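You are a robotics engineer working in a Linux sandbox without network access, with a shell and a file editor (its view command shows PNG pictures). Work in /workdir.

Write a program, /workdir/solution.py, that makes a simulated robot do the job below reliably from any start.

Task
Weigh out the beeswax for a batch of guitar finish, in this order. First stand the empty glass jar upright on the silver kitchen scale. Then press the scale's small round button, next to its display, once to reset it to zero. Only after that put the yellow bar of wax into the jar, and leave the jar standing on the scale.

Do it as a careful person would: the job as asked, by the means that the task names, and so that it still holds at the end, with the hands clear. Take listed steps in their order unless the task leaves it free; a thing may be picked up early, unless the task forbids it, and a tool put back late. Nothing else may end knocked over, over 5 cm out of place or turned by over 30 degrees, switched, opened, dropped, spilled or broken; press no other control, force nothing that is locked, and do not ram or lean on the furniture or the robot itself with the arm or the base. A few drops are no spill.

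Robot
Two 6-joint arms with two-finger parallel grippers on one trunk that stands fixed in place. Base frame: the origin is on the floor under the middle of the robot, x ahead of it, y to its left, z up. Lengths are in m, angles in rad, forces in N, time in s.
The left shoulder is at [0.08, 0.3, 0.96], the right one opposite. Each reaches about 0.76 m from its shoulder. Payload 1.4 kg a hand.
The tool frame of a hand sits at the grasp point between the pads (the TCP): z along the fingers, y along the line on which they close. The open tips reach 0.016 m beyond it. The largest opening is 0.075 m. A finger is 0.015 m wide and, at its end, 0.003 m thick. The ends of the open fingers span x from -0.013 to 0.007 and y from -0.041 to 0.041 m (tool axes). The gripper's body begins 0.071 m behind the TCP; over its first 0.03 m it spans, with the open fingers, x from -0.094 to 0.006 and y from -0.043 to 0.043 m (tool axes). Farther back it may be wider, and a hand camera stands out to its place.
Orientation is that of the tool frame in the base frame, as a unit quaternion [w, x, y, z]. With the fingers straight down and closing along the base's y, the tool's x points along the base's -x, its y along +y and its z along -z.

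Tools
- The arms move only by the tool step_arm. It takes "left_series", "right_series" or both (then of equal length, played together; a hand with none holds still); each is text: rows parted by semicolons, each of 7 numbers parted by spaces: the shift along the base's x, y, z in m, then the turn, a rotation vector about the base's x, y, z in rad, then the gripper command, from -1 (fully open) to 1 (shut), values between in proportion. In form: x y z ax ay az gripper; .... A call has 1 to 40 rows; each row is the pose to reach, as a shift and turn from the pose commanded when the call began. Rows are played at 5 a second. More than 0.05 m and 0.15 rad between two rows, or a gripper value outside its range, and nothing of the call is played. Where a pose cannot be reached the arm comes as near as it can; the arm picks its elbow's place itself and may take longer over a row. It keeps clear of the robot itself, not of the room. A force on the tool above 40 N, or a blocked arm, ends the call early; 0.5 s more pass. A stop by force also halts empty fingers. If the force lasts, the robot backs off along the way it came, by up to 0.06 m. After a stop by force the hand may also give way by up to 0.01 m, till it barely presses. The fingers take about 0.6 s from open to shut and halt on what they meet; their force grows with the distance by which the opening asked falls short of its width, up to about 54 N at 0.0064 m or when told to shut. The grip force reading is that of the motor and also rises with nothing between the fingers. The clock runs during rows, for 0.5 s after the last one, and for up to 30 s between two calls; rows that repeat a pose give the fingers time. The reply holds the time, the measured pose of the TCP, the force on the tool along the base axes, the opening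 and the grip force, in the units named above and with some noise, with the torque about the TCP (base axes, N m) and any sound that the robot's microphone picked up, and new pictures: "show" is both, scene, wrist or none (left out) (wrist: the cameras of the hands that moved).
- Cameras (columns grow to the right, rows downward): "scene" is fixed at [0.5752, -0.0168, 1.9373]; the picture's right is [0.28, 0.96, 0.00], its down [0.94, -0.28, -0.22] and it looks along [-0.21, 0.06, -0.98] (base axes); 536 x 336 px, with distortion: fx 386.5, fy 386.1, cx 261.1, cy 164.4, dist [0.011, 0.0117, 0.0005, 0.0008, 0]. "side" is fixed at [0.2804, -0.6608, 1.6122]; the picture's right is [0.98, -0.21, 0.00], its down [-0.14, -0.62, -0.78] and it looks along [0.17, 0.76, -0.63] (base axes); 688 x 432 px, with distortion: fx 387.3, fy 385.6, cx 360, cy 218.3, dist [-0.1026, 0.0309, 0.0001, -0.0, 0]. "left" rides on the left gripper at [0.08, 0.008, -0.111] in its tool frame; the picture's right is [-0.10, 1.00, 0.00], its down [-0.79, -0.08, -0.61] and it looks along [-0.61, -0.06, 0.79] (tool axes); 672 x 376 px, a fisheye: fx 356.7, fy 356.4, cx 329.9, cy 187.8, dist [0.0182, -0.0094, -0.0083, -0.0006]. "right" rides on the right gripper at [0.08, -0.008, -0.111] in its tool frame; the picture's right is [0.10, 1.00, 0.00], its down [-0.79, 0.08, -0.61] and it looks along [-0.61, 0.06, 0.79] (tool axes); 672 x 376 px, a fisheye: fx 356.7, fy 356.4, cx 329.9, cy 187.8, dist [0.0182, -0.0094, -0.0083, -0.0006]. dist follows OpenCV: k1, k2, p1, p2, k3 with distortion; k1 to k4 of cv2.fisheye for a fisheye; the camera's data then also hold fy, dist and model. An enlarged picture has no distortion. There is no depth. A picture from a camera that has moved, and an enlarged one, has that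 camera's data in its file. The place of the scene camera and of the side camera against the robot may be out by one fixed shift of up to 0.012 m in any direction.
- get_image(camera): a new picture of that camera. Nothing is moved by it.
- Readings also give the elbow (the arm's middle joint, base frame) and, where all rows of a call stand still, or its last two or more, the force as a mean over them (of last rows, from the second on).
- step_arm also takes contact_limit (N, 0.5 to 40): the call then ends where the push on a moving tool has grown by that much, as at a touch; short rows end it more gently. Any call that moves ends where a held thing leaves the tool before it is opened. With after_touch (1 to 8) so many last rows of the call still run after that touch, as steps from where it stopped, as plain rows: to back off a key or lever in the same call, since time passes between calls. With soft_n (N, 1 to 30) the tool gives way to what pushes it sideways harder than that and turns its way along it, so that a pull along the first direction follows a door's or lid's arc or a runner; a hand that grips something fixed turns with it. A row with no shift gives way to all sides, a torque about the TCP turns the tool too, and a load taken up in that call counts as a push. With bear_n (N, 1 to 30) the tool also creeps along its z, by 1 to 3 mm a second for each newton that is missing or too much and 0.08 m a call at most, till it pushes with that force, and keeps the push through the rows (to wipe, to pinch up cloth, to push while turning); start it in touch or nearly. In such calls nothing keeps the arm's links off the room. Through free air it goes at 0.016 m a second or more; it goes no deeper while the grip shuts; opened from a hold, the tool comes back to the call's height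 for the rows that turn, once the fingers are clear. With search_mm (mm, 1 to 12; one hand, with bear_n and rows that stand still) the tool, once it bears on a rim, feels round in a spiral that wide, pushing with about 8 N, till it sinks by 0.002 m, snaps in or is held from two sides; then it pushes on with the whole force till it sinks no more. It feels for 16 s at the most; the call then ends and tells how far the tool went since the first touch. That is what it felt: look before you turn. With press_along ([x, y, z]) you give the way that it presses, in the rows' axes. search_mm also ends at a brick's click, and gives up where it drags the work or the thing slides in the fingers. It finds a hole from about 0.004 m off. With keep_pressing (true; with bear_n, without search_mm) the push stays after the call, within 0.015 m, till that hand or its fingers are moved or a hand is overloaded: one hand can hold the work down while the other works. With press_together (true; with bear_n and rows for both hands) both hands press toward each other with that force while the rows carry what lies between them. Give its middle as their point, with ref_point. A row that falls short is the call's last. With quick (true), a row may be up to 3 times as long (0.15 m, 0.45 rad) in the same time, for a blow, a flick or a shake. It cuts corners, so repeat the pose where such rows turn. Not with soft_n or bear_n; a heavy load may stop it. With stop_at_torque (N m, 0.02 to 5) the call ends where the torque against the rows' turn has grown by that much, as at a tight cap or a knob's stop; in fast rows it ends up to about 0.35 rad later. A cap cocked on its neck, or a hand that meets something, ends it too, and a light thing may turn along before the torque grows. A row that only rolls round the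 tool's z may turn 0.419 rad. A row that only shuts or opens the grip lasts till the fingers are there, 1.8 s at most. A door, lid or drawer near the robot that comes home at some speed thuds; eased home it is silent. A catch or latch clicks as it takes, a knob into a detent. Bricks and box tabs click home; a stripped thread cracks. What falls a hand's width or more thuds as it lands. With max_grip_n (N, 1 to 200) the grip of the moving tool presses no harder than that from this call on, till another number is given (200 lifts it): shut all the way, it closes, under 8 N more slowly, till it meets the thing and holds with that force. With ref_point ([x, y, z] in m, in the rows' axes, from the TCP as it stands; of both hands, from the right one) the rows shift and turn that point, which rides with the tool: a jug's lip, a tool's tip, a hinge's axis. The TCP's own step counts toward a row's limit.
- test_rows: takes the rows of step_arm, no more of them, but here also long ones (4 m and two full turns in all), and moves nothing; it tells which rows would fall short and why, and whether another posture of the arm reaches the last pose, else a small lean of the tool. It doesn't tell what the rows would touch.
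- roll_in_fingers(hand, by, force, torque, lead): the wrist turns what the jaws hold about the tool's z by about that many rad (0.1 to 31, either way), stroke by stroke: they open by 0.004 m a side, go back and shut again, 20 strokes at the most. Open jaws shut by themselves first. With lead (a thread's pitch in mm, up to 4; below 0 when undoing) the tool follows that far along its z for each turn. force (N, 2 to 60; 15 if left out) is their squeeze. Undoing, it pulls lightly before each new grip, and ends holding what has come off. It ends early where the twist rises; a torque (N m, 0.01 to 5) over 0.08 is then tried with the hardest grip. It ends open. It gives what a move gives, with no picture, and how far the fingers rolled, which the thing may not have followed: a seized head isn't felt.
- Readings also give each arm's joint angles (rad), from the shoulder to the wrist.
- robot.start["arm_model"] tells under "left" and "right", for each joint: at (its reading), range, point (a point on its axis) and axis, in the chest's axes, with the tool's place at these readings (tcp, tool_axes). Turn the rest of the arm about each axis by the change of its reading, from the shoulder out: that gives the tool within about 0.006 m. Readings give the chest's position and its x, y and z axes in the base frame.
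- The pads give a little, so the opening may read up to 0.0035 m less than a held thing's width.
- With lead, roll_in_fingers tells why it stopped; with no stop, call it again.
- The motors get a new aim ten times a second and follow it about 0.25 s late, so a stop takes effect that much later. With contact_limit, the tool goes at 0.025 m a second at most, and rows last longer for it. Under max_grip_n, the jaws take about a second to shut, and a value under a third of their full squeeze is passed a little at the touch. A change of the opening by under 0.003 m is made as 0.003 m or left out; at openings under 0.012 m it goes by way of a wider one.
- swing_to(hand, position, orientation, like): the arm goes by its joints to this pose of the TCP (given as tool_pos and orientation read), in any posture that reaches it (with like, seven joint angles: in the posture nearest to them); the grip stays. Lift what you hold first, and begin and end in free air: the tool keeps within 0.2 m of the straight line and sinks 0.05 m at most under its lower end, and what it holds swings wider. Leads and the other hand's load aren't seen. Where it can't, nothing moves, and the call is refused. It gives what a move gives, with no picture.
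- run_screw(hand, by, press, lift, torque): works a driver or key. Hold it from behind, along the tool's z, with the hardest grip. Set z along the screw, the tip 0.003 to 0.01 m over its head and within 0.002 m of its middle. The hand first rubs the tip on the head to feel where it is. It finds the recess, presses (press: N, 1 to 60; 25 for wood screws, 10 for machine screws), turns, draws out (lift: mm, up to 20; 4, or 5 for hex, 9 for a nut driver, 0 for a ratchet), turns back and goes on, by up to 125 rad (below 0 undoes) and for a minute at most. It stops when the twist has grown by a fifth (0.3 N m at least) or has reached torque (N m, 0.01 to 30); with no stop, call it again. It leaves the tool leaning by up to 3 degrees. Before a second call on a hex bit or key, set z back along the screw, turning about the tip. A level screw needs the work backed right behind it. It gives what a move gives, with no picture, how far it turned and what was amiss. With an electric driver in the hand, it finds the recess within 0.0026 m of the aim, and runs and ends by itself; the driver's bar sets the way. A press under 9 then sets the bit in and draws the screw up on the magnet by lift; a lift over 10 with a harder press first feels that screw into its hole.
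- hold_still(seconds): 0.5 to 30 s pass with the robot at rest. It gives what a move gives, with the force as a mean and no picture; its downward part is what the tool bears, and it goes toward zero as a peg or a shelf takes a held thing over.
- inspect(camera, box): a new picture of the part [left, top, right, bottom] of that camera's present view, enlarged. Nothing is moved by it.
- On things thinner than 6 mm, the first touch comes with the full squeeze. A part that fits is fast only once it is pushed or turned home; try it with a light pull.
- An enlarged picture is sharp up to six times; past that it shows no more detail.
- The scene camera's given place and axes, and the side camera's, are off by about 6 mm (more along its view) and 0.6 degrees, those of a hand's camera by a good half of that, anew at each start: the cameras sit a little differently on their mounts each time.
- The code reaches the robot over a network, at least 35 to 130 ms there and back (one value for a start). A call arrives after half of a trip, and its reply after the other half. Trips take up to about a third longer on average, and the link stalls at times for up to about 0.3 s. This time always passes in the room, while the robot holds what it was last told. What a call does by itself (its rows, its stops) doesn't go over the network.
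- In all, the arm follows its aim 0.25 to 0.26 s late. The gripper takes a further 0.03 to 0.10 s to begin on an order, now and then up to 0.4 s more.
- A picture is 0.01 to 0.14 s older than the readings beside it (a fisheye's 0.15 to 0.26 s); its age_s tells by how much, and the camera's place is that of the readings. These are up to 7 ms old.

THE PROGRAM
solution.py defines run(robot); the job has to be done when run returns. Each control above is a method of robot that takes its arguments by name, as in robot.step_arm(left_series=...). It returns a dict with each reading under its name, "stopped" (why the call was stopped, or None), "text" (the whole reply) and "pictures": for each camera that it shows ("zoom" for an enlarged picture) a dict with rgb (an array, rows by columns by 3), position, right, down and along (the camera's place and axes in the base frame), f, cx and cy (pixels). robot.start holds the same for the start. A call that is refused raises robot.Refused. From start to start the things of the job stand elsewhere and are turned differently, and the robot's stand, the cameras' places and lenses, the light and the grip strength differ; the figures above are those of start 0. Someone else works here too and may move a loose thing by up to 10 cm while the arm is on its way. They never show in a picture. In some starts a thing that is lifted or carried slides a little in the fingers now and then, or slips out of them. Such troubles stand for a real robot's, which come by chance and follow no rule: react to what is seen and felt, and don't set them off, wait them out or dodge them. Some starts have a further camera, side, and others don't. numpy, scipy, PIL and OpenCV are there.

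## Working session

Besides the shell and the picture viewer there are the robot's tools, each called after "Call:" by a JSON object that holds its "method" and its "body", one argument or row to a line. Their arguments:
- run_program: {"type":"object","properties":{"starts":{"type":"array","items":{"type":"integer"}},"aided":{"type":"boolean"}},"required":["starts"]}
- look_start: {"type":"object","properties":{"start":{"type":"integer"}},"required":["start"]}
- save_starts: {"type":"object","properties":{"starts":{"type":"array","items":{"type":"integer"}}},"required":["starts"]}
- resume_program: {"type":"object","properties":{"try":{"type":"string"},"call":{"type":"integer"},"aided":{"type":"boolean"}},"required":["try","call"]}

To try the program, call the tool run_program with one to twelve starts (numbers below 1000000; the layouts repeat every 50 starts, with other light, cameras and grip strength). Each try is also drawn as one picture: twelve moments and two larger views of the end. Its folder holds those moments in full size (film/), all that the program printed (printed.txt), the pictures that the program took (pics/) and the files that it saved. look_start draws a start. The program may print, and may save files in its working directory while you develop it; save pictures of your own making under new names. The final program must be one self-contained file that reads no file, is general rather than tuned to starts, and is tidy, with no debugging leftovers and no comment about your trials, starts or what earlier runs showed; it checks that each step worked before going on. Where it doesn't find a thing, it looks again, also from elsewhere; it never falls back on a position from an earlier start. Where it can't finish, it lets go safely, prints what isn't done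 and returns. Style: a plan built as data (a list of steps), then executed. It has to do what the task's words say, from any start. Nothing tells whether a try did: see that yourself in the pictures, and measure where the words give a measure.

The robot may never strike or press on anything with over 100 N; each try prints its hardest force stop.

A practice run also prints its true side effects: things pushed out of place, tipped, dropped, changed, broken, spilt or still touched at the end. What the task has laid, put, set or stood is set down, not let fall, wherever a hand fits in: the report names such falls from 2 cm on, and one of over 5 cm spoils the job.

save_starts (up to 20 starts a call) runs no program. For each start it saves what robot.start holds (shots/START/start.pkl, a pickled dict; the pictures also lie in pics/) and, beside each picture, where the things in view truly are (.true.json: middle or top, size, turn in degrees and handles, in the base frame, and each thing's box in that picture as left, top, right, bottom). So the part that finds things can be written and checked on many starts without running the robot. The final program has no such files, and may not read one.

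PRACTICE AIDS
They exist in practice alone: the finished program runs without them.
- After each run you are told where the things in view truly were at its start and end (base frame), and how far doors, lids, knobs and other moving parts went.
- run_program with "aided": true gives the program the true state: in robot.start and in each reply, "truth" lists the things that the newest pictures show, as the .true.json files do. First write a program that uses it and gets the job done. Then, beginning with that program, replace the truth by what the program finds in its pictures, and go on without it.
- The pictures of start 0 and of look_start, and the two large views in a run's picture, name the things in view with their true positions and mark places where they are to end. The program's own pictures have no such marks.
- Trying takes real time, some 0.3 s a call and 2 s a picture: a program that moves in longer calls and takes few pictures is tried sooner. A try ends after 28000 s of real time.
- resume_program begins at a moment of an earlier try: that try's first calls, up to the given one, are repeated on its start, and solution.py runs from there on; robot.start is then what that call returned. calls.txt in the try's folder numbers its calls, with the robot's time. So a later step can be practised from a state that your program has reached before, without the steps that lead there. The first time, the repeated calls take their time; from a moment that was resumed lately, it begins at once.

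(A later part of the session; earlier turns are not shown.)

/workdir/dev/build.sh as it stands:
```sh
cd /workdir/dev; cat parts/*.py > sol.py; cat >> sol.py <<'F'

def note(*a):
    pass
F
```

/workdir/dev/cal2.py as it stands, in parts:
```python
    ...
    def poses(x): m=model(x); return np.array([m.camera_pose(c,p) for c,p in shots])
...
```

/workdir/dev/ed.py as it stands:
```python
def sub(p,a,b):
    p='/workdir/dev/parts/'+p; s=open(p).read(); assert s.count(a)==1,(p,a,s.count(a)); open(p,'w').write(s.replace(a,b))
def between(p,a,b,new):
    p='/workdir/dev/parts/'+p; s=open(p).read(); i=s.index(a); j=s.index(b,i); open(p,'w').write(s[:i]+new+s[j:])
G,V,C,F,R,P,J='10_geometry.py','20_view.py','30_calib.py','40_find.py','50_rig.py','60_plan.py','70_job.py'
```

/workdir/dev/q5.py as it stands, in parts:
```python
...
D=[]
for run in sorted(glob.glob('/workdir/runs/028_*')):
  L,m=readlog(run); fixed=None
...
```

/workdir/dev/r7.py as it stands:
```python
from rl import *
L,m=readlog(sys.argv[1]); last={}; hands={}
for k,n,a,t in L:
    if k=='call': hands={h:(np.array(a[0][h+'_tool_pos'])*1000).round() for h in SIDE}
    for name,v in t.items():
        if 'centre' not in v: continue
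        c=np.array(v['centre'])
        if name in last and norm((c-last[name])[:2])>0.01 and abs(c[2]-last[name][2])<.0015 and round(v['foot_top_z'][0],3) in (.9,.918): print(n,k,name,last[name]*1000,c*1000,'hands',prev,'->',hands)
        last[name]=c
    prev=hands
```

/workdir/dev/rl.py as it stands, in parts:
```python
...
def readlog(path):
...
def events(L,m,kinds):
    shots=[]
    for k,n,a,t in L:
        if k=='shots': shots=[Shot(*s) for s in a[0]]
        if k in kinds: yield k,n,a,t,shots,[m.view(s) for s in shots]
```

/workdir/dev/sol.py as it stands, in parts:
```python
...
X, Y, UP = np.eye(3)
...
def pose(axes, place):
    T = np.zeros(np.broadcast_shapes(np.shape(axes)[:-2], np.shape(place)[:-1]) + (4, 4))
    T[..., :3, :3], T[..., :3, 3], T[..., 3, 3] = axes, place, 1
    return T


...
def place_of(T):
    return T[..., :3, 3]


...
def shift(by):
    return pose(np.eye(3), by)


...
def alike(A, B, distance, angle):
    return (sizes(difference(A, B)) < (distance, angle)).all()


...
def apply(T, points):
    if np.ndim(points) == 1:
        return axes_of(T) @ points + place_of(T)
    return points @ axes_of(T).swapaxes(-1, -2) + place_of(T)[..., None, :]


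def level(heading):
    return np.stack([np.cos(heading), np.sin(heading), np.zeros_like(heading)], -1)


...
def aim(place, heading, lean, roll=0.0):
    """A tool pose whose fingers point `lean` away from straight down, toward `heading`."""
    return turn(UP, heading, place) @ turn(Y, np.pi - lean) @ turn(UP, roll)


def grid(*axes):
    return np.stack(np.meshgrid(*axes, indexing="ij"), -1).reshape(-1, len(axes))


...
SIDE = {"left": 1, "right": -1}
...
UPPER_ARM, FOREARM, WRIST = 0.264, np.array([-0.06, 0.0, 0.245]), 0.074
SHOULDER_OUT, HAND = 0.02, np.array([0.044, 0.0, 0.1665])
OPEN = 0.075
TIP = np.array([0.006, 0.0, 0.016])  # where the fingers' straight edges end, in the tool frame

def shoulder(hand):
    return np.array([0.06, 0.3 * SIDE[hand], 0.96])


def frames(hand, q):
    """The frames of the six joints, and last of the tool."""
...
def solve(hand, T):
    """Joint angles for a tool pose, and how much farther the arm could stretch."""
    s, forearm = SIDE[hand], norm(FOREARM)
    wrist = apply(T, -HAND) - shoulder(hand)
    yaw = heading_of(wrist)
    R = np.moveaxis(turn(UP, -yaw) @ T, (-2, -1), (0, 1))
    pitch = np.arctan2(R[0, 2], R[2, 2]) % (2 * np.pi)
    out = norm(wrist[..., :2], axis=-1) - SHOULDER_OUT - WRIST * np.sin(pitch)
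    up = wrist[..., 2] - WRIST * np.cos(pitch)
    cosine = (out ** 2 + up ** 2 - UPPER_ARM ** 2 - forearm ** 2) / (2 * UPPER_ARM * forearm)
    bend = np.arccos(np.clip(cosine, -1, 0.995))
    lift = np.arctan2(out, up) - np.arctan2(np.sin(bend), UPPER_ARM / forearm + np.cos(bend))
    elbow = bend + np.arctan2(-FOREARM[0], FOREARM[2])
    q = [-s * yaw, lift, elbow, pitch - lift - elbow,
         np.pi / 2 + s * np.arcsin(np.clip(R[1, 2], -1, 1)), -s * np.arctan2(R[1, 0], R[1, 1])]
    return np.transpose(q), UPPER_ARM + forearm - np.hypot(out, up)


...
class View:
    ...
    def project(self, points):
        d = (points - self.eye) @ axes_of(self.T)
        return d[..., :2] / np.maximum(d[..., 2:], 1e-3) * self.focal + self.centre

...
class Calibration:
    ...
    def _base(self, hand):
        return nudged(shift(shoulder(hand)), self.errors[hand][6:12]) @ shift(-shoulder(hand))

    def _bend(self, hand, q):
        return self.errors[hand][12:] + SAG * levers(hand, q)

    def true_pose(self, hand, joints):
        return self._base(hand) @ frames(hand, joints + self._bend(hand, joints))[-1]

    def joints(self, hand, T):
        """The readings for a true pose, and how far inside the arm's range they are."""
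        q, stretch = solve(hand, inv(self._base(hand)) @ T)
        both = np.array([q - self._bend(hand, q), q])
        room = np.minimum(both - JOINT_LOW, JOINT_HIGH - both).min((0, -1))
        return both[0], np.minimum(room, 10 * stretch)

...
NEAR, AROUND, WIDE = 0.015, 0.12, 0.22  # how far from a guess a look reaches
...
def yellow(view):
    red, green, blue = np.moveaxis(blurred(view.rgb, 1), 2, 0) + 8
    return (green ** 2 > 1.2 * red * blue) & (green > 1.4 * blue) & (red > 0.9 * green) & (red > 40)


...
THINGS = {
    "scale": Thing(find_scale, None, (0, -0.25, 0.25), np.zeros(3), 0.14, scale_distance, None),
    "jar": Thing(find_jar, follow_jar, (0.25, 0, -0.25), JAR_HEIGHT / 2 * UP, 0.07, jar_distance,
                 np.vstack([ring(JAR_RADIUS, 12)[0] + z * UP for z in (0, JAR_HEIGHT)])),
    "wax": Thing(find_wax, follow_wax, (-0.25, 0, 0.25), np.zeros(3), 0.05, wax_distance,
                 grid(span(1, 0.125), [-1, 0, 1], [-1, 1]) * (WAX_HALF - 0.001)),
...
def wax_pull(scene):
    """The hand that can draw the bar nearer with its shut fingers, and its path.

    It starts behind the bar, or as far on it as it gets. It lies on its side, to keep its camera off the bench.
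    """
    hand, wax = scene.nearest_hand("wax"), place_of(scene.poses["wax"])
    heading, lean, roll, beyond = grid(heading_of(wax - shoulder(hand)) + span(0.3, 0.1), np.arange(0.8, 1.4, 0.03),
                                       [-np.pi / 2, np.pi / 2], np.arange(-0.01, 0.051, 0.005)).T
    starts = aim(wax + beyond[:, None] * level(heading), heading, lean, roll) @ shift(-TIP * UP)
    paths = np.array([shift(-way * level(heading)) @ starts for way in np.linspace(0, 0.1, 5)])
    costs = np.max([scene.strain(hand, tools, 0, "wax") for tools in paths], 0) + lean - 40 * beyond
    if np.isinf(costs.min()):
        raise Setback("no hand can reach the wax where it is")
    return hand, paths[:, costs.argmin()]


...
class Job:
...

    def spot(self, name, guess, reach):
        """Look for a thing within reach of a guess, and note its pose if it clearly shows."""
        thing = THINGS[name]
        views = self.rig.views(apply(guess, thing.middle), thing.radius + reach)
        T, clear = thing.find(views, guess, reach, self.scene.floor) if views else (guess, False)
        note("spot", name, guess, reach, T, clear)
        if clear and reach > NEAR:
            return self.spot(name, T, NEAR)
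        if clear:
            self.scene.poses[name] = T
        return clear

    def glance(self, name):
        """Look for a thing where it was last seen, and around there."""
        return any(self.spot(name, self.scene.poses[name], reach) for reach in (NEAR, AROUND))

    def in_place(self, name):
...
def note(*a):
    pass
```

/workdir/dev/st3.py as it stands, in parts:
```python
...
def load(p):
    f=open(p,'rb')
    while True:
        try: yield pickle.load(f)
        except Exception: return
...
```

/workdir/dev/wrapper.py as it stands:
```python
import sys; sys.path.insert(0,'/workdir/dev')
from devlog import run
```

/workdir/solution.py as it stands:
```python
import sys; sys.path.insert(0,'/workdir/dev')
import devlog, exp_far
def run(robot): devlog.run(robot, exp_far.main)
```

```bash
cd /workdir/dev; cat > q6.py <<'E'
import pickle,numpy as np
from scipy.optimize import least_squares
D=pickle.load(open('/tmp/farD.pkl','rb'))
d=np.array([r[2] for r in D]); b=np.array([r[3][2]-0.24 for r in D]); e=np.array([r[4] for r in D]); z=np.array([r[5][2] for r in D]); n=np.array([r[6] for r in D])
key=np.array([r[0]+r[1] for r in D])
ok=n>=10
print(len(d),ok.sum(),'rms none',1000*np.sqrt(np.mean(e[ok]**2)),1000*np.sqrt(np.mean(z[ok]**2)))
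def m(p): 
    most=np.maximum(p[0]*(b-p[1]*np.sign(d))+p[2],0); return np.clip(d,-most,most)-d
for free in ([0],[0,1],[0,1,2]):
    def f(x):
        p=np.zeros(3); p[free]=x; return 1000*(m(p)-e)[ok]
    r=least_squares(f,np.array([0.027,0,0])[free],loss='soft_l1'); print(r.x,np.sqrt(np.mean(r.fun**2)),np.percentile(abs(r.fun),[50,90,99]))
c=m([0.026,0,0])
for lo,hi in ((0,.15),(.15,.28),(.28,.4),(.4,.55),(.55,.8),(.8,2)):
    s=ok&(b>=lo)&(b<hi); print(lo,hi,s.sum(),'before %.1f max %.1f after %.1f max %.1f'%(1000*np.sqrt(np.mean(e[s]**2)),1000*abs(e[s]).max(),1000*np.sqrt(np.mean((e-c)[s]**2)),1000*abs(e-c)[s].max()),'z %.1f sd %.1f'%(1000*z[s].mean(),1000*z[s].std()))
for k in sorted(set(key)):
    s=ok&(key==k)&(b>0.2)
    if s.sum()>3: print(k,'%.1f'%(1000*d[s].mean()),np.round(1000*(e-c)[s][np.argsort(-b[s])],1),'z',np.round(1000*z[s][np.argsort(-b[s])],1))
E
python3 q6.py
```

```text
211 172 rms none 3.3911928879541375 2.5057927456984084
[0.02682742] 1.0563198805819114 [0.50847163 1.76086744 3.19161346]
[ 0.02677298 -0.01583474] 1.0210721221991395 [0.50591986 1.68202042 3.07761018]
[ 0.02717005 -0.01471366 -0.00014885] 1.0202651420950528 [0.48949164 1.68937644 3.02422827]
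0 0.15 7 before 7.3 max 13.3 after 1.4 max 3.2 z -1.9 sd 2.0
0.15 0.28 22 before 6.3 max 10.9 after 1.6 max 3.1 z -4.0 sd 3.3
0.28 0.4 28 before 4.5 max 9.0 after 1.4 max 3.3 z -2.3 sd 2.2
0.4 0.55 31 before 1.9 max 5.1 after 0.9 max 2.2 z -1.0 sd 1.0
0.55 0.8 44 before 1.0 max 3.3 after 0.8 max 2.4 z -0.6 sd 1.1
0.8 2 40 before 0.6 max 1.3 after 0.6 max 1.3 z -0.3 sd 0.7
13left -8.4 [-0.7 -1.1 -0.3  0.2 -0.3  0.3 -1.  -0.2  2.   3.1] z [-0.1  0.1 -0.2 -0.9  0.2 -0.8  0.2 -1.4 -3.3 -7. ]
13right 15.6 [ 0.4  0.7  0.1 -0.  -0.1 -0.2 -0.2 -0.4  1.2 -0.4  1.5  0.9  2.   1.8
  2.4  2.2] z [-0.2 -1.4 -0.2 -1.6 -0.6 -1.9 -0.9 -2.4 -0.6 -2.5 -1.7 -2.9 -3.7 -5.4
 -5.6 -7.4]
22left 19.4 [-0.4 -1.2 -0.9  0.5] z [-1.8 -1.6 -2.8 -4.2]
22right -5.6 [-0.5 -0.1 -0.2 -0.4  0.4 -0.3  0.5 -0.1  0.5  0.   0.4 -0.1  0.4  0.5
 -0.3  0.5 -0.6] z [-0.  -1.4 -0.  -1.   0.2 -0.6  0.1 -0.9  0.3 -0.8  0.5 -0.7  0.2 -0.1
 -0.8  0.3 -1.1]
26right 0.1 [-0.4  0.  -0.4 -0.  -0.2  0.1 -0.4  0.2 -0.4  0.2 -0.2  0.  -0.3 -0.1
 -0.2  0.  -0.2] z [-0.4 -0.8  0.1 -0.9 -0.4 -1.3  0.1 -1.1  0.  -1.1 -0.2 -0.9  0.3 -0.2
 -0.1 -0.3 -0.6]
27left 18.2 [1.2 0.6 0.9 0.8 2.4 2.2 2.5 2.4 2.6] z [-0.2  0.4  0.1 -0.1 -0.5 -1.2 -2.1 -3.1 -3.3]
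27right -7.4 [0.8 1.  1.1 1.3 1.  1.2 0.3 1.3 0.5 0.8 0.2 0.3 0.9 1.2 0.5 2.2 1.2 2.8] z [-0.2 -0.8  0.2 -0.7  0.3 -0.6  0.4 -0.8  0.4 -0.6  0.2  0.4 -0.4 -1.3
 -0.3 -2.8 -3.3 -4.4]
28left -11.1 [-0.   0.  -0.5 -0.1 -1.4 -0.6 -1.  -1.1 -1.4 -1.2 -1.  -0.3 -0.1 -0.4
 -0.4 -0.1 -0.8] z [ 0.4  1.7  0.4  0.9  1.1  0.8  0.4  1.2  0.4  0.7 -0.6  0.2 -0.2 -0.5
 -1.1 -1.4 -1.3]
28right 16.6 [ 0.1 -0.2 -0.6 -1.3 -0.8 -0.   0.3 -0.3  0.4 -0.2  0.5  0.2  1.1  0.9
  0.1] z [ 0.2  0.4  0.5  0.4 -1.6 -0.5 -1.9 -0.7 -2.3 -1.  -2.8 -1.6 -3.8 -3.9
 -2.1]
35left 9.6 [ 1.1  0.7  0.9  0.4  0.2  0.1 -0.4 -0.1 -0.3 -0.4 -1.  -0.8 -1.5 -2.8
 -1.8 -2.6 -2.  -2.4 -1.5] z [-0.3 -0.4 -0.5 -0.9 -0.5 -0.9 -0.4 -1.2 -0.6 -1.4 -0.6 -1.6 -0.9 -1.4
 -1.8 -2.5 -2.7 -2.3 -3.1]
35right -13.9 [ 0.1  0.7  0.2  0.6 -0.1  0.6 -0.1  0.4  0.   0.7 -1.  -0.3 -0.3 -0.5
  0.5  0.4  0.3] z [-0.4 -1.1 -0.5 -1.4 -0.2 -1.1 -0.1 -1.2 -0.3 -1.3 -1.6 -2.5 -4.8 -5.
 -7.1 -7.2 -9.7]
```

```bash
cd /workdir/dev; cat > /tmp/e.py <<'E'
import sys; sys.path.insert(0,'/workdir/dev')
from ed import *
between(C,'    def true_pose(self, hand, joints):','        both = np.array','''    def _fade(self, hand, q):
        """A nearly straight arm is about as long as it reads, so the base's shift fades there; it droops instead."""
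        out, most = level(-SIDE[hand] * q[..., 0]), 0.027 * np.abs(q[..., 2:3] - ELBOW_STRAIGHT)
        extra = out @ self.errors[hand][6:9, None]
        lost = extra - np.clip(extra, -most, most)
        return -lost * out - 0.6 * np.abs(lost) * UP

    def true_pose(self, hand, joints):
        q = joints + self._bend(hand, joints)
        return shift(self._fade(hand, q)) @ self._base(hand) @ frames(hand, q)[-1]

    def joints(self, hand, T):
        """The readings for a true pose, and how far inside the arm's range they are."""
        fade = np.zeros(3)
        for _ in range(4):
            q, stretch = solve(hand, inv(self._base(hand)) @ shift(-fade) @ T)
            fade = 0.2 * fade + 0.8 * self._fade(hand, q)
''')
sub(G,'''SHOULDER_OUT, HAND = 0.02, np.array([0.044, 0.0, 0.1665])
''','''SHOULDER_OUT, HAND = 0.02, np.array([0.044, 0.0, 0.1665])
ELBOW_STRAIGHT = np.arctan2(-FOREARM[0], FOREARM[2])
''')
sub(G,"elbow = bend + np.arctan2(-FOREARM[0], FOREARM[2])","elbow = bend + ELBOW_STRAIGHT")
E
python3 /tmp/e.py; sh build.sh; cat rl.py; cat > q7.py <<'E'
from rl import *
import time
np.set_printoptions(precision=1,suppress=True,linewidth=200)
for run in sorted(glob.glob('/workdir/runs/028_*')):
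    L,m=readlog(run)
    for h in SIDE:
        R=np.arange(0.5,0.72,0.01); T=aim(shoulder(h)+np.outer(R,X)+[0,0,0.0],0*R,0.9+0*R)
        q,room=m.joints(h,T); e=place_of(m.true_pose(h,q))-place_of(T); ok=room>0.05
        print(run[-2:],h,m.errors[h][6]*1000//1,'maxR',R[ok].max().round(2),'ex',e[ok,0][-5:]*1000,'ez',e[ok,2][-5:]*1000)
T=np.repeat(T,200,0); t=time.time(); m.joints(h,T); print(len(T),time.time()-t); print(m.joints(h,T[0]), m.true_pose(h,q[0]).shape)
E
python3 q7.py
```

```text
from t7 import *
import glob
def readlog(path):
    if not path.startswith('/'): path='/workdir/runs/'+path
    f=open(path+'/log.pkl','rb'); L=[]
    while True:
        try: L.append(pickle.load(f))
        except EOFError: break
    m=None
    for k,n,a,t in L:
        if k=='model': m=Calibration(a[1],a[0]); m.spots=a[2]
    return L,m
def events(L,m,kinds):
    shots=[]
    for k,n,a,t in L:
        if k=='shots': shots=[Shot(*s) for s in a[0]]
        if k in kinds: yield k,n,a,t,shots,[m.view(s) for s in shots]
13 left -9.0 maxR 0.64 ex [0. 0. 0. 0. 0.] ez [0.1 0.1 0.1 0.1 0.1]
13 right 16.0 maxR 0.66 ex [-0.1 -0.1 -0.1 -0.1 -0.5] ez [-0.1 -0.1 -0.1 -0.1 -0.4]
22 left 20.0 maxR 0.66 ex [-0.1 -0.1 -0.1 -0.3 -1.2] ez [-0.2 -0.2 -0.2 -0.3 -0.8]
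22 right -6.0 maxR 0.65 ex [0. 0. 0. 0. 0.] ez [0.1 0.1 0.1 0.  0. ]
26 left -15.0 maxR 0.64 ex [0. 0. 0. 0. 0.] ez [0.2 0.2 0.2 0.2 0.2]
26 right -1.0 maxR 0.65 ex [-0. -0. -0. -0. -0.] ez [0. 0. 0. 0. 0.]
27 left 18.0 maxR 0.66 ex [-0.1 -0.1 -0.1 -0.1 -0.6] ez [-0.1 -0.1 -0.1 -0.1 -0.4]
27 right -8.0 maxR 0.65 ex [0. 0. 0. 0. 0.] ez [0.1 0.1 0.1 0.1 0.1]
28 left -11.0 maxR 0.65 ex [ 0.  0.  0.  0. -0.] ez [0.1 0.1 0.1 0.1 0.1]
28 right 16.0 maxR 0.66 ex [-0.1 -0.1 -0.1 -0.  -0.7] ez [-0.2 -0.2 -0.2 -0.2 -0.5]
35 left 9.0 maxR 0.66 ex [-0. -0. -0. -0. -0.] ez [-0.1 -0.1 -0.1 -0.1 -0.1]
35 right -15.0 maxR 0.64 ex [0. 0. 0. 0. 0.] ez [0.1 0.1 0.1 0.1 0.1]
4400 0.023253440856933594
(array([-0. ,  0.4,  1.7,  0.2,  1.6,  0. ]), np.float64(1.3120741693536724)) (4, 4)
```

```bash
cd /workdir/dev; cat > /tmp/e.py <<'E'
import sys; sys.path.insert(0,'/workdir/dev')
from ed import *
between(J,'    def spot(self, name, guess, reach):','    def glance','''    def spot(self, name, guess, reach):
        """Look for a thing within reach of a guess, then closely at what was found, and note its pose."""
        thing = THINGS[name]
        for margin in (reach, NEAR, NEAR):
            views = self.rig.views(apply(guess, thing.middle), thing.radius + margin)
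            T, clear = thing.find(views, guess, margin, self.scene.floor) if views else (guess, False)
            note("spot", name, guess, margin, T, clear)
            if not clear:
                return False
            if margin == NEAR and alike(guess, T, NEAR, np.pi):
                break
            guess = T
        self.scene.poses[name] = T
        return True

''')
sub(P,"+ lean - 40 * beyond","+ lean - 25 * beyond")
E
python3 /tmp/e.py; sh build.sh; cp wrapper.py ../solution.py; cd ..; rm -rf runs/01*/pics runs/02[0-4]*/pics; df -h . | tail -1
```

```text
/dev/vda        252G   38G   45G  46% /
```

Call:
{"method": "run_program", "body": {
  "starts": [35,85,135,214,215,228,213,82,222,227,226,86],
  "aided": true
}}

```text
start 35: the program ran to its end; ended at 368 s after 471 calls; force stops 0; side effects: none; picture: runs/029_start35/film.png
truly, at the start (base frame, m): brush jar middle [0.612, 0.163, 0.955], turned -150.0 degrees; kitchen scale middle [0.71, -0.076, 0.909], turned -106.0 degrees; kitchen scale tare button middle [0.612, -0.105, 0.919], slid to -0.0 (shut 0.0, open 0.002); beeswax bar middle [0.726, -0.243, 0.912], turned 118.0 degrees; try square middle [0.862, 0.433, 0.908], turned -88.0 degrees
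truly, at the end (base frame, m): brush jar middle [0.686, -0.091, 0.973], turned -147.0 degrees; kitchen scale middle [0.71, -0.076, 0.909], turned -106.0 degrees; kitchen scale tare button middle [0.612, -0.105, 0.919], slid to -0.0 (shut 0.0, open 0.002); beeswax bar middle [0.68, -0.085, 0.957], turned 147.0 degrees
truly, parts that move: kitchen scale tare button slides from 0 (shut) to 2 (open) mm: -0 at the start, -0 to 2 on the way, -0 at the end
Done: the jar stands on the zeroed scale, with the wax in it.

start 85: the program ran to its end; ended at 390 s after 520 calls; force stops 0; side effects: none; picture: runs/029_start85/film.png
truly, at the start (base frame, m): brush jar middle [0.612, 0.163, 0.955], turned -150.0 degrees; kitchen scale middle [0.71, -0.076, 0.909], turned -106.0 degrees; kitchen scale tare button middle [0.612, -0.105, 0.919], slid to -0.0 (shut 0.0, open 0.002); beeswax bar middle [0.726, -0.243, 0.912], turned 118.0 degrees; try square middle [0.862, 0.433, 0.908], turned -88.0 degrees
truly, at the end (base frame, m): brush jar middle [0.684, -0.089, 0.973], turned -143.0 degrees; kitchen scale middle [0.71, -0.076, 0.909], turned -106.0 degrees; kitchen scale tare button middle [0.612, -0.105, 0.919], slid to -0.0 (shut 0.0, open 0.002); beeswax bar middle [0.681, -0.094, 0.957], turned -119.0 degrees
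truly, parts that move: kitchen scale tare button slides from 0 (shut) to 2 (open) mm: -0 at the start, -0 to 2 on the way, -0 at the end
Done: the jar stands on the zeroed scale, with the wax in it.

start 135: the program ran to its end; ended at 243 s after 359 calls; force stops 0; side effects: none; picture: runs/029_start135/film.png
truly, at the start (base frame, m): brush jar middle [0.612, 0.163, 0.955], turned -150.0 degrees; kitchen scale middle [0.71, -0.076, 0.909], turned -106.0 degrees; kitchen scale tare button middle [0.612, -0.105, 0.919], slid to -0.0 (shut 0.0, open 0.002); beeswax bar middle [0.726, -0.243, 0.912], turned 118.0 degrees; try square middle [0.862, 0.433, 0.908], turned -88.0 degrees
truly, at the end (base frame, m): brush jar middle [0.743, -0.119, 0.973], turned -175.0 degrees; kitchen scale middle [0.71, -0.076, 0.909], turned -106.0 degrees; kitchen scale tare button middle [0.612, -0.105, 0.919], slid to -0.0 (shut 0.0, open 0.002); beeswax bar middle [0.726, -0.243, 0.912], turned 118.0 degrees
truly, parts that move: kitchen scale tare button slides from 0 (shut) to 2 (open) mm: -0 at the start, -0 to -0 on the way, -0 at the end
Setback (draw back): the right hand fell short
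Setback (zero the scale): the jar has been moved
Setback (stand the jar on the scale): no hand can reach the jar where it is
Setback (stand the jar on the scale): no hand can reach the jar where it is
Setback (stand the jar on the scale): no hand can reach the jar where it is
Setback (stand the jar on the scale): no hand can reach the jar where it is
Setback (stand the jar on the scale): no hand can reach the jar where it is
Not done: stand the jar on the scale; zero the scale; get the wax within reach; stand the wax on end; lower the wax into the jar

start 214: the program ran to its end; ended at 314 s after 348 calls; force stops 0; side effects: none; picture: runs/029_start214/film.png
truly, at the start (base frame, m): brush jar middle [0.552, 0.167, 0.955], turned -51.0 degrees; kitchen scale middle [0.668, -0.021, 0.909], turned -88.0 degrees; kitchen scale tare button middle [0.584, -0.079, 0.919], slid to -0.0 (shut 0.0, open 0.002); beeswax bar middle [0.445, -0.208, 0.912], turned -155.0 degrees; pencil middle [0.73, 0.257, 0.904], turned -82.0 degrees
truly, at the end (base frame, m): brush jar middle [0.638, -0.029, 0.973], turned -47.0 degrees; kitchen scale middle [0.668, -0.021, 0.909], turned -88.0 degrees; kitchen scale tare button middle [0.584, -0.079, 0.919], slid to -0.0 (shut 0.0, open 0.002); beeswax bar middle [0.633, -0.026, 0.957], turned 159.0 degrees
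truly, parts that move: kitchen scale tare button slides from 0 (shut) to 2 (open) mm: -0 at the start, -0 to 2 on the way, -0 at the end; bevel locking knob turns from 0 (shut) to 120 (open) degrees: 0 at the start, 0 to 0 on the way, 0 at the end
Done: the jar stands on the zeroed scale, with the wax in it.

start 215: the program ran to its end; ended at 274 s after 372 calls; force stops 0; side effects: none; picture: runs/029_start215/film.png
truly, at the start (base frame, m): brush jar middle [0.635, 0.254, 0.955], turned -43.0 degrees; kitchen scale middle [0.575, 0.028, 0.909], turned -113.0 degrees; kitchen scale tare button middle [0.474, 0.011, 0.919], slid to -0.0 (shut 0.0, open 0.002); beeswax bar middle [0.713, -0.2, 0.912], turned -125.0 degrees; pencil middle [0.78, 0.207, 0.904], turned -82.0 degrees; try square middle [0.812, 0.483, 0.908], turned -88.0 degrees; eraser middle [0.8, 0.35, 0.906], turned -70.0 degrees
truly, at the end (base frame, m): brush jar middle [0.558, 0.02, 0.973], turned -60.0 degrees; kitchen scale middle [0.575, 0.028, 0.909], turned -113.0 degrees; kitchen scale tare button middle [0.474, 0.011, 0.919], slid to -0.0 (shut 0.0, open 0.002); beeswax bar middle [0.56, 0.022, 0.957], turned 63.0 degrees
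truly, parts that move: kitchen scale tare button slides from 0 (shut) to 2 (open) mm: -0 at the start, -0 to 2 on the way, -0 at the end
Done: the jar stands on the zeroed scale, with the wax in it.

start 228: the program ran to its end; ended at 709 s after 789 calls; force stops 0; side effects: none; picture: runs/029_start228/film.png
truly, at the start (base frame, m): brush jar middle [0.5, 0.265, 0.955], turned -17.0 degrees; kitchen scale middle [0.608, -0.044, 0.909], turned -83.0 degrees; kitchen scale tare button middle [0.53, -0.11, 0.919], slid to -0.0 (shut 0.0, open 0.002); beeswax bar middle [0.648, -0.286, 0.912], turned -89.0 degrees; pencil middle [0.73, 0.207, 0.904], turned -82.0 degrees; try square middle [0.762, 0.483, 0.908], turned -88.0 degrees; eraser middle [0.75, 0.35, 0.906], turned -70.0 degrees
truly, at the end (base frame, m): brush jar middle [0.601, -0.05, 0.973], turned -67.0 degrees; kitchen scale middle [0.608, -0.044, 0.909], turned -83.0 degrees; kitchen scale tare button middle [0.53, -0.11, 0.919], slid to -0.0 (shut 0.0, open 0.002); beeswax bar middle [0.593, -0.052, 0.957], turned -165.0 degrees
truly, parts that move: kitchen scale tare button slides from 0 (shut) to 2 (open) mm: -0 at the start, -0 to 2 on the way, -0 at the end
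Setback (stand the jar on the scale): stopped in row 6 (left hand): the held thing left the tool; the commanded pose is now the measured one
Setback (stand the jar on the scale): stopped in row 8 (left hand): the held thing left the tool; the commanded pose is now the measured one
Setback (stand the wax on end): the wax has been moved
Setback (stand the wax on end): the wax doesn't show
Setback (stand the wax on end): the wax doesn't show
Setback (stand the wax on end): the wax doesn't show
Setback (stand the wax on end): the wax doesn't show
Setback (stand the wax on end): the wax doesn't show
Done: the jar stands on the zeroed scale, with the wax in it.

start 213: the program ran to its end; ended at 280 s after 349 calls; force stops 0; side effects: none; picture: runs/029_start213/film.png
truly, at the start (base frame, m): brush jar middle [0.644, 0.277, 0.955], turned -171.0 degrees; kitchen scale middle [0.568, 0.017, 0.909], turned -94.0 degrees; kitchen scale tare button middle [0.478, -0.032, 0.919], slid to -0.0 (shut 0.0, open 0.002); beeswax bar middle [0.624, -0.345, 0.912], turned -138.0 degrees; try square middle [0.762, 0.433, 0.908], turned -88.0 degrees; pencil middle [0.73, 0.157, 0.904], turned -82.0 degrees; eraser middle [0.75, 0.3, 0.906], turned -70.0 degrees
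truly, at the end (base frame, m): brush jar middle [0.55, 0.008, 0.973], turned -174.0 degrees; kitchen scale middle [0.568, 0.017, 0.909], turned -94.0 degrees; kitchen scale tare button middle [0.478, -0.032, 0.919], slid to -0.0 (shut 0.0, open 0.002); beeswax bar middle [0.552, 0.009, 0.957], turned 83.0 degrees
truly, parts that move: kitchen scale tare button slides from 0 (shut) to 2 (open) mm: -0 at the start, -0 to 2 on the way, -0 at the end; bevel tongue turns from 0 (shut) to 175 (open) degrees: 9 at the start, 9 to 9 on the way, 9 at the end
Done: the jar stands on the zeroed scale, with the wax in it.

start 82: the program ran to its end; ended at 399 s after 526 calls; force stops 0; side effects: none; picture: runs/029_start82/film.png
truly, at the start (base frame, m): brush jar middle [0.538, 0.24, 0.955], turned -56.0 degrees; kitchen scale middle [0.608, 0.062, 0.909], turned -87.0 degrees; kitchen scale tare button middle [0.525, 0.003, 0.919], slid to -0.0 (shut 0.0, open 0.002); beeswax bar middle [0.638, -0.177, 0.912], turned -52.0 degrees; pencil middle [0.73, 0.257, 0.904], turned -82.0 degrees
truly, at the end (base frame, m): brush jar middle [0.588, 0.046, 0.973], turned -45.0 degrees; kitchen scale middle [0.608, 0.062, 0.909], turned -87.0 degrees; kitchen scale tare button middle [0.525, 0.003, 0.919], slid to -0.0 (shut 0.0, open 0.002); beeswax bar middle [0.591, 0.052, 0.957], turned -119.0 degrees
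truly, parts that move: kitchen scale tare button slides from 0 (shut) to 2 (open) mm: -0 at the start, -0 to 2 on the way, -0 at the end; bevel locking knob turns from 0 (shut) to 120 (open) degrees: 0 at the start, 0 to 0 on the way, 0 at the end; bevel tongue turns from 0 (shut) to 175 (open) degrees: 9 at the start, 9 to 9 on the way, 9 at the end
Setback (stand the jar on the scale): stopped in row 6 (left hand): the held thing left the tool; the commanded pose is now the measured one
Setback (lower the wax into the jar): stopped in row 7 (right hand): the held thing left the tool; the commanded pose is now the measured one
Done: the jar stands on the zeroed scale, with the wax in it.

start 222: the program ran to its end; ended at 286 s after 353 calls; force stops 0; side effects: none; picture: runs/029_start222/film.png
truly, at the start (base frame, m): brush jar middle [0.579, 0.342, 0.955], turned 50.0 degrees; kitchen scale middle [0.552, 0.073, 0.909], turned -92.0 degrees; kitchen scale tare button middle [0.464, 0.021, 0.919], slid to -0.0 (shut 0.0, open 0.002); beeswax bar middle [0.481, -0.196, 0.912], turned -55.0 degrees; pencil middle [0.73, 0.257, 0.904], turned -82.0 degrees
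truly, at the end (base frame, m): brush jar middle [0.536, 0.062, 0.973], turned 52.0 degrees; kitchen scale middle [0.552, 0.073, 0.909], turned -92.0 degrees; kitchen scale tare button middle [0.464, 0.021, 0.919], slid to -0.0 (shut 0.0, open 0.002); beeswax bar middle [0.535, 0.063, 0.957], turned 3.0 degrees
truly, parts that move: kitchen scale tare button slides from 0 (shut) to 2 (open) mm: -0 at the start, -0 to 2 on the way, -0 at the end
Done: the jar stands on the zeroed scale, with the wax in it.

start 227: the program ran to its end; ended at 330 s after 385 calls; force stops 0; side effects: none; picture: runs/029_start227/film.png
truly, at the start (base frame, m): brush jar middle [0.497, 0.233, 0.955], turned -155.0 degrees; kitchen scale middle [0.577, 0.04, 0.909], turned -83.0 degrees; kitchen scale tare button middle [0.499, -0.025, 0.919], slid to -0.0 (shut 0.0, open 0.002); beeswax bar middle [0.47, -0.172, 0.912], turned -91.0 degrees; pencil middle [0.68, 0.257, 0.904], turned -82.0 degrees; eraser middle [0.7, 0.4, 0.906], turned -70.0 degrees; try square middle [0.712, 0.533, 0.908], turned -88.0 degrees
truly, at the end (base frame, m): brush jar middle [0.565, 0.031, 0.973], turned -152.0 degrees; kitchen scale middle [0.577, 0.04, 0.909], turned -83.0 degrees; kitchen scale tare button middle [0.499, -0.025, 0.919], slid to -0.0 (shut 0.0, open 0.002); beeswax bar middle [0.568, 0.031, 0.957], turned -21.0 degrees
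truly, parts that move: kitchen scale tare button slides from 0 (shut) to 2 (open) mm: -0 at the start, -0 to 2 on the way, -0 at the end
Setback (stand the wax on end): the wax has been moved
Done: the jar stands on the zeroed scale, with the wax in it.

start 226: the program ran to its end; ended at 329 s after 393 calls; force stops 0; side effects: none; picture: runs/029_start226/film.png
truly, at the start (base frame, m): brush jar middle [0.597, 0.25, 0.955], turned 65.0 degrees; kitchen scale middle [0.562, -0.008, 0.909], turned -97.0 degrees; kitchen scale tare button middle [0.47, -0.052, 0.919], slid to -0.0 (shut 0.0, open 0.002); beeswax bar middle [0.401, -0.207, 0.912], turned 21.0 degrees; pencil middle [0.68, 0.207, 0.904], turned -82.0 degrees; try square middle [0.712, 0.483, 0.908], turned -88.0 degrees; eraser middle [0.7, 0.35, 0.906], turned -70.0 degrees
truly, at the end (base frame, m): brush jar middle [0.547, -0.015, 0.973], turned 36.0 degrees; kitchen scale middle [0.562, -0.008, 0.909], turned -97.0 degrees; kitchen scale tare button middle [0.47, -0.052, 0.919], slid to -0.0 (shut 0.0, open 0.002); beeswax bar middle [0.555, -0.012, 0.957], turned -162.0 degrees
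truly, parts that move: kitchen scale tare button slides from 0 (shut) to 2 (open) mm: -0 at the start, -0 to 2 on the way, -0 at the end; bevel tongue turns from 0 (shut) to 175 (open) degrees: 9 at the start, 9 to 9 on the way, 9 at the end
Setback (stand the jar on the scale): stopped in row 7 (left hand): the held thing left the tool; the commanded pose is now the measured one
Done: the jar stands on the zeroed scale, with the wax in it.

start 86: the program ran to its end; ended at 335 s after 380 calls; force stops 0; side effects: none; picture: runs/029_start86/film.png
truly, at the start (base frame, m): brush jar middle [0.592, 0.126, 0.955], turned -74.0 degrees; kitchen scale middle [0.597, -0.073, 0.909], turned -86.0 degrees; kitchen scale tare button middle [0.515, -0.134, 0.919], slid to -0.0 (shut 0.0, open 0.002); beeswax bar middle [0.598, -0.263, 0.912], turned 78.0 degrees; try square middle [0.762, 0.433, 0.908], turned -88.0 degrees; eraser middle [0.75, 0.3, 0.906], turned -70.0 degrees; pencil middle [0.73, 0.157, 0.904], turned -82.0 degrees
truly, at the end (base frame, m): brush jar middle [0.585, -0.074, 0.973], turned -97.0 degrees; kitchen scale middle [0.597, -0.073, 0.909], turned -86.0 degrees; kitchen scale tare button middle [0.515, -0.134, 0.919], slid to -0.0 (shut 0.0, open 0.002); beeswax bar middle [0.585, -0.074, 0.957], turned -30.0 degrees
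truly, parts that move: kitchen scale tare button slides from 0 (shut) to 2 (open) mm: -0 at the start, -0 to 2 on the way, -0 at the end
Setback (stand the wax on end): the wax has been moved
Done: the jar stands on the zeroed scale, with the wax in it.
```

```bash
cd /workdir/dev; python3 r7.py 029_start135; grep -n "setback" ../runs/029_start135/log.txt | head -3; n=$(grep -n "setback" ../runs/029_start135/log.txt | head -1 | cut -d: -f1); sed -n "$((n-25)),$((n+40))p" ../runs/029_start135/log.txt | grep -v "edges\|shots" | cut -c1-220
```

```text
246 call brush jar [684. -88. 973.] [ 733. -114.  973.] hands {'left': array([ 263.,  280., 1178.]), 'right': array([ 267., -280., 1161.])} -> {'left': array([ 263.,  280., 1178.]), 'right': array([ 603., -116.,  966.])}
247 call brush jar [ 733. -114.  973.] [ 743. -119.  973.] hands {'left': array([ 263.,  280., 1178.]), 'right': array([ 603., -116.,  966.])} -> {'left': array([ 263.,  280., 1178.]), 'right': array([ 604., -114.,  962.])}
240:[226] setback the right hand fell short
274:[260] setback the jar has been moved
292:[279] setback no hand can reach the jar where it is
[208] spot scale 0.015 ok at [709.2 -75.  918. ] moved [0.7 0.  0.  0.  0.  0.1] up 0.0 | err [-0.8  1.   9. ] tilt 0 foot [0.9, 0.918]
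[212] follow jar [-0.001 -0.003 -0.006  0.     0.03 ] 0.27
[212] held jar  ok at [684.1 -92.5 985.1] moved [-1.  -3.  -6.  -0.   1.7  0. ] up 2.1 | err [0.1 0.5 1.1] tilt 2 foot [0.928, 1.041]
[212] goal [683.3 -89.4 918. ] (13.3, 0.0)
[212] route [11.087 10.971 14.    14.    14.    14.    14.    14.   ]
[213] call t=179.0 r n4 [ 694.3 -124.4 1033.7] dq[-6.1 24.7 25.3 30.8 -2.  -4.8] F[16.4  3.7  2.3] w5.9 g35.2   
[213] settle [-0.8  2.3  8.7 -0.  -1.1  0.4]
[214] call t=179.8 r n1 [ 693.7 -122.4 1045.3] dq[-4.8 24.9  3.6 44.   0.8  0.9] F[ 3.   0.5 -2.1] w5.9 g35.3   
[214] settle [-0.5  0.2 -2.7 -0.3 -0.1  0.4]
[217] spot scale 0.015 ok at [709.2 -75.3 918. ] moved [ 0.  -0.3  0.   0.   0.  -0.1] up 0.0 | err [-0.8  0.7  9. ] tilt 0 foot [0.9, 0.918]
[218] call t=181.7 r n4 [ 697.7 -121.6 1020.7] dq[-4.9 32.7  4.2 39.2  0.4 -3.4] F[ 1.2 -0.5 -2.4] w5.9 g36.0   
[218] settle [-1.2  0.1  1.8 -0.1 -0.2  0.3]
[219] call t=182.5 r n1 [ 697.5 -120.4 1021. ] dq[ -3.7  41.9 -12.7  50.3   0.3  -0.3] F[-2.   0.1 -3.5] w5.9 g35.8   
[219] settle [-1.3 -1.1  1.7 -0.2 -0.3  0.1]
[220] call t=183.3 r n1 [ 697.1 -121.3 1021.6] dq[ -4.2  41.7 -12.   50.7  -0.3  -2.5] F[9.8 3.2 0.6] w5.9 g35.9   
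[220] settle [-0.3 -0.8  0.9  0.  -0.1 -0.1]
[224] follow jar [ 0.001  0.002  0.002 -0.005 -0.015] 0.288
[224] held jar  ok at [683.6 -86.9 974.1] moved [ 1.   1.5  2.  -0.3 -0.9 -0. ] up 0.8 | err [-0.4  1.1  0.1] tilt 1 foot [0.918, 1.03]
[225] call t=187.1 r n4 [ 697.3 -122.3 1019.9] dq[ -5.6  45.7 -16.1  55.5  -0.   -3.9] F[-0.5 -0.1 -0.1] w25.9 g0.1 {'max_grip_n': 35}  
[226] call t=188.0 r n14 [ 699.8 -120.3 1045.3] dq[   2.9   99.5 -113.2   56.1    4.5   -1.6] F[-12.8  -2.5  -2.9] w25.9 g0.0   
[226] setback the right hand fell short
[227] call t=189.6 r n5 [ 703.3 -118.4 1052.5] dq[  4.5  -0.3  58.2 -38.2   3.9   2.1] F[-0.5  0.2 -1.6] w25.9 g0.0   
[227] route [14. 14. 14. 14. 14. 14. 14. 14.]
[228] call t=193.1 r n14 [ 268.8 -275.2 1154.2] dq[ 40.3 -19.4  50.4 -43.   36.1  39.4] F[ 1.   0.5 -1.5] w25.9 g0.0   
[228] settle [-2.3 -4.9  7.3  0.   0.1  0.6]
[229] call t=193.9 r n1 [ 267.4 -280.  1160.8] dq[-3.   0.7  3.9 -3.6  2.7  4.1] F[-0.9  2.6 -4.6] w25.9 g0.0 swing  
[233] spot scale 0.015 ok at [709.2 -75.  918. ] moved [0.  0.3 0.  0.  0.  0. ] up 0.0 | err [-0.8  1.   9. ] tilt 0 foot [0.9, 0.918]
[237] spot jar 0.015 ok at [683.9 -87.2 973. ] moved [-0.3  0.  -1.1  0.3  0.7 -0.1] up 0.0 | err [-0.1  0.8  0. ] tilt 0 foot [0.918, 1.028]
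[241] wax [ 0.725 -0.242  0.913] 98.435 1.0 4
[241] spot wax 0.015 ok at [ 725.4 -241.8  912.5] moved [ 0.  0.  0.  0.  0. -0.] up 0.0 | err [-0.6  1.2  0.5] tilt 0 foot [0.9, 0.925]
[245] inside []
[245] step zero the scale
[245] route [14. 14. 14. 14. 14. 14. 14. 14.]
[246] call t=201.8 r n13 [ 603.4 -116.2  966. ] dq[ -5.8 -18.6  13.7   5.1  -8.6  -5.8] F[3.8 2.  1.2] w0.0 g0.0   
[246] settle [ 2.6  4.6 -4.4 -0.1 -0.  -0.2]
[247] call t=202.6 r n1 [ 603.5 -113.5  961.8] dq[ -3.8 -22.6  25.    0.5  -4.   -2.4] F[-4.1 -1.   0.5] w0.0 g0.1   
[247] settle [ 2.4  1.8 -0.2  0.1 -0.1  0.1]
[248] call t=203.4 r n1 [ 606.5 -111.8  961. ] dq[ -3.2 -15.6  17.    0.8  -2.2  -1.4] F[-4.7 -2.7 -0.8] w0.0 g0.2   
[248] settle [-0.5  0.1  0.6  0.  -0.   0.1]
[252] spot jar 0.015 NO at [ 670.8 -113.2  973. ] moved [-13.2 -26.    0.    0.    0.    0. ] up 0.0 | err [-72.2   5.8   0. ] tilt 0 foot [0.918, 1.028]
[256] spot jar 0.12 ok at [ 742.3 -117.5  973. ] moved [ 58.3 -30.3   0.    0.    0.    0. ] up 0.0 | err [-0.7  1.5  0. ] tilt 0 foot [0.918, 1.028]
[260] spot jar 0.015 ok at [ 742.6 -117.9  973. ] moved [ 0.3 -0.3  0.   0.   0.   0. ] up 0.0 | err [-0.4  1.1  0. ] tilt 0 foot [0.918, 1.028]
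[260] setback the jar has been moved
[261] call t=211.1 r n20 [ 600.3 -115.1 1076.9] dq[ 1.  -3.6 -6.3  2.9  1.9  0.4] F[-0.3  0.4 -0.1] w0.0 g0.1   
[261] route [14. 14. 14. 14. 14. 14. 14. 14.]
[262] call t=213.9 r n11 [ 269.1 -279.8 1159.7] dq[ 2.1  4.2  7.2 -9.2  6.7  3.3] F[ 1.2  1.7 -0.5] w0.0 g0.1   
[262] settle [-2.5  0.2  2.   0.1 -0.2  0.2]
[263] call t=214.8 r n1 [ 269.1 -279.9 1159.8] dq[ 1.5  4.3  6.7 -9.   7.   4.8] F[ 0.3  1.5 -1.4] w0.0 g0.0 swing  
```

```bash
cd /workdir/dev; python3 r7.py 029_start228; n=$(grep -n "wax has been moved" ../runs/029_start228/log.txt | head -1 | cut -d: -f1); sed -n "$((n-8)),$((n+70))p" ../runs/029_start228/log.txt | grep -v "edges\|settle" | cut -c1-200
```

```text
318 call beeswax bar [ 648. -286.  912.] [ 672. -231.  913.] hands {'left': array([ 269.,  288., 1160.]), 'right': array([ 636., -285., 1025.])} -> {'left': array([ 269.,  288., 1160.]), 'right': array([ 636., -285.,  961.])}
319 call beeswax bar [ 672. -231.  913.] [ 683. -206.  912.] hands {'left': array([ 269.,  288., 1160.]), 'right': array([ 636., -285.,  961.])} -> {'left': array([ 269.,  288., 1160.]), 'right': array([ 637., -285.,  970.])}
[319] call t=265.8 r n2 [ 636.6 -284.9  970.4] dq[-2.4 21.  -6.4  9.1 -3.1  0.3] F[ 0.1 -0.3 -2. ] w75.0 g0.1   
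[323] shots scene right left side
[323] wax [ 0.682 -0.208  0.913] 233.785 0.788 4
[323] spot wax 0.015 ok at [ 682.4 -208.5  912.5] moved [34.3 80.1  0.  -0.   0.  -2.8] up 0.0 | err [-0.6 -2.5  0.5] tilt 0 foot [0.9, 0.925]
[327] shots scene right left side
[327] wax [ 0.682 -0.209  0.913] 133.494 1.0 4
[327] spot wax 0.015 ok at [ 682.5 -208.7  912.5] moved [ 0.1 -0.2 -0.   0.  -0.  -0.2] up 0.0 | err [-0.5 -2.7  0.5] tilt 0 foot [0.9, 0.925]
[327] setback the wax has been moved
[328] call t=276.2 r n23 [ 621.9 -285.8 1096.5] dq[-1.7  2.4 -9.4  6.2 -6.2 -1.6] F[-11.6  -0.8  -6.7] w75.0 g0.1   
[328] route [   14.    14.    14.    14.    14.    14.    14. -1000.]
[329] call t=279.1 r n11 [ 264.1 -274.  1183.8] dq[  1.1   2.9   8.8 -18.    3.8   5.6] F[0.5 3.2 1.2] w75.0 g0.0   
[330] call t=280.0 r n1 [ 261.8 -273.9 1184.5] dq[  0.4  -0.8   5.2 -10.1   2.6   3.2] F[ 1.1 -0.8  1.2] w75.0 g0.1 swing  
[334] shots scene right left side
[334] spot scale 0.015 ok at [607.3 -47.  918. ] moved [-0.2  0.   0.   0.   0.  -0. ] up 0.0 | err [-0.7 -3.   9. ] tilt 0 foot [0.9, 0.918]
[338] shots scene right left side
[338] spot jar 0.015 ok at [601.9 -54.3 973. ] moved [ 0.2 -0.3  0.   0.   0.   0. ] up 0.0 | err [-1.1 -3.3  0. ] tilt 0 foot [0.918, 1.028]
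[342] shots scene right left side
[342] wax [ 0.682 -0.208  0.913] 146.011 1.0 4
[342] spot wax 0.015 ok at [ 682.2 -208.4  912.5] moved [-0.2  0.2 -0.   0.   0.  -0.2] up 0.0 | err [-0.8 -2.4  0.5] tilt 0 foot [0.9, 0.925]
[346] shots scene right left side
[346] inside [0.031]
[350] shots scene right left side
[350] display (Counter({'0': 4}),)
[350] step stand the wax on end
[350] carry right cost 7.7 w 0.07
[350] route [   14.    14.    14.    14.    14.    14.    14. -1000.]
[351] call t=291.2 r n13 [ 669.3 -203.3 1025.7] dq[-2.1  0.6 -1.6  4.  -8.2 -8.4] F[-12.5  -3.6  -5. ] w75.0 g0.1   
[355] shots scene right left side
[355] wax [ 0.682 -0.21   0.912] 365.673 0.912 4
[355] spot wax 0.015 ok at [ 682.1 -209.8  912.5] moved [-0.1 -1.4 -0.  -0.  -0.  -0.6] up 0.0 | err [-0.9 -3.8  0.5] tilt 0 foot [0.9, 0.925]
[355] route [14. 14. 14. 14. 14. 14. 14. 14.]
[356] call t=296.0 r n2 [ 669.6 -202.1  967. ] dq[ 2.6 13.9 -4.8 -0.1 -6.3 -6.8] F[12.3  2.2  2. ] w75.0 g0.1   
[357] call t=296.9 r n1 [ 669.3 -202.7  966.6] dq[ 1.6 21.7 -5.9  1.  -8.8 -1.8] F[ 1.1  0.8 -2.4] w75.0 g0.1   
[358] call t=297.7 r n1 [ 669.1 -202.9  973. ] dq[  2.7  20.8 -12.    6.3  -8.1  -2.1] F[12.2  2.3  2.3] w75.0 g0.1   
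[362] shots scene right left side
[362] wax [ 0.683 -0.211  0.913] 406.162 0.7 4
[362] wax [ 0.682 -0.21   0.914] 368.87 0.7 4
[362] spot wax 0.015 NO at [ 681.6 -210.   914.1] moved [ -0.5  -0.2   1.6   1.3   1.3 178.9] up 1.2 | err [-1.4 -4.   2.1] tilt 0 foot [0.9, 0.925]
[366] shots scene right left side
[366] wax [ 0.683 -0.211  0.913] 389.21 0.788 4
[366] spot wax 0.12 ok at [ 682.9 -211.   912.5] moved [ 0.8 -1.1  0.  -0.   0.  -0.6] up 0.0 | err [-0.1 -5.   0.5] tilt 0 foot [0.9, 0.925]
[370] shots scene right left side
[370] wax [ 0.683 -0.211  0.913] 400.933 0.7 4
[370] wax [ 0.682 -0.21   0.914] 363.887 0.7 4
[370] spot wax 0.015 NO at [ 681.6 -210.   914.1] moved [ -1.3   0.9   1.6   1.4   1.3 179.4] up 1.2 | err [-1.4 -4.   2.1] tilt 0 foot [0.9, 0.925]
[371] call t=318.3 r n23 [ 654.6 -204.7 1088.1] dq[  0.6  23.6 -17.1   6.9  -2.1   0. ] F[13.1  3.1  5.9] w75.0 g0.1   
[371] route [   14.    14.    14.    14.    14.    14.    14. -1000.]
[372] call t=321.4 r n12 [ 261.7 -272.9 1183.4] dq[13.7  2.4  4.5 -7.4 16.1 16.8] F[ 0.9  2.6 -1.6] w75.0 g0.0   
[373] call t=322.3 r n1 [ 261.9 -274.4 1183.8] dq[ 2.6  3.   2.8 -6.1  9.6  8.6] F[ 0.8  0.4 -1.2] w75.0 g0.0 swing  
[373] setback the wax doesn't show
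[377] shots scene right left side
[377] spot scale 0.015 ok at [607.5 -46.5 918. ] moved [ 0.2  0.5  0.   0.   0.  -0.4] up 0.0 | err [-0.5 -2.5  9. ] tilt 0 foot [0.9, 0.918]
[381] shots scene right left side
[381] spot jar 0.015 ok at [601.5 -54.  973. ] moved [-0.3  0.3  0.   0.   0.   0. ] up 0.0 | err [-1.5 -3.   0. ] tilt 0 foot [0.918, 1.028]
[385] shots scene right left side
[385] wax [ 0.682 -0.209  0.913] 168.166 1.0 4
[385] spot wax 0.015 ok at [ 682.3 -208.5  912.5] moved [0.2 1.3 0.  0.  0.  0.5] up 0.0 | err [-0.7 -2.5  0.5] tilt 0 foot [0.9, 0.925]
[389] shots scene right left side
[389] inside [0.033]
[393] shots scene right left side
[393] display (Counter({'0': 3}),)
[393] step stand the wax on end
[393] carry right cost 7.7 w 0.07
[393] route [   14.    14.    14.    14.    14.    14.    14. -1000.]
[394] call t=333.3 r n13 [ 668.9 -204.4 1026.8] dq[ -4.6 -25.1  47.8 -31.1 -11.3  -5.9] F[-12.5  -3.6  -6.3] w75.0 g0.2   
[398] shots scene right left side
[398] wax [ 0.682 -0.209  0.912] 286.338 0.988 4
```

```bash
cd /workdir/dev; cat > q8.py <<'E'
from rl import *
import sys
L,m=readlog(sys.argv[1]); want=int(sys.argv[2])
for k,n,a,t,shots,views in events(L,m,['spot']):
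    if n==want:
        ims=[]
        for v in views:
            im=np.uint8(v.rgb).copy()
            c=cv2.findContours(np.uint8(yellow(v)),cv2.RETR_EXTERNAL,cv2.CHAIN_APPROX_NONE)[0]; cv2.drawContours(im,c,-1,(255,0,0),1)
            for p in v.project(apply(a[3],grid([-1,1],[-1,1],[-1,1])*WAX_HALF)): cv2.circle(im,tuple(int(x) for x in p),3,(0,0,255),-1)
            ims.append(cv2.resize(im,(int(400*im.shape[1]/im.shape[0]),400)))
        cv2.imwrite('/tmp/a.png',np.hstack(ims)[...,::-1])
E
python3 q8.py 029_start228 362; python3 - <<'E'
import glob,json,numpy as np,re
R=[]
for f in glob.glob('/workdir/shots/*/pics/*scene.true.json'):
    d=json.load(open(f)); d=d if isinstance(d,list) else d.get('things',d)
    R.append([min(np.hypot(t['centre'][0]-0.06,t['centre'][1]-s) for s in(-.3,.3)) for n in('brush jar','kitchen scale','beeswax bar') for t in d if t['name']==n])
R=np.array([r for r in R if len(r)==3]); print(len(R)); print(np.percentile(R,[0,25,50,75,90,100],axis=0).round(3))
E
```

```text
30
[[0.32  0.45  0.311]
 [0.442 0.527 0.422]
 [0.5   0.566 0.47 ]
 [0.534 0.59  0.515]
 [0.578 0.613 0.581]
 [0.621 0.669 0.661]]
```

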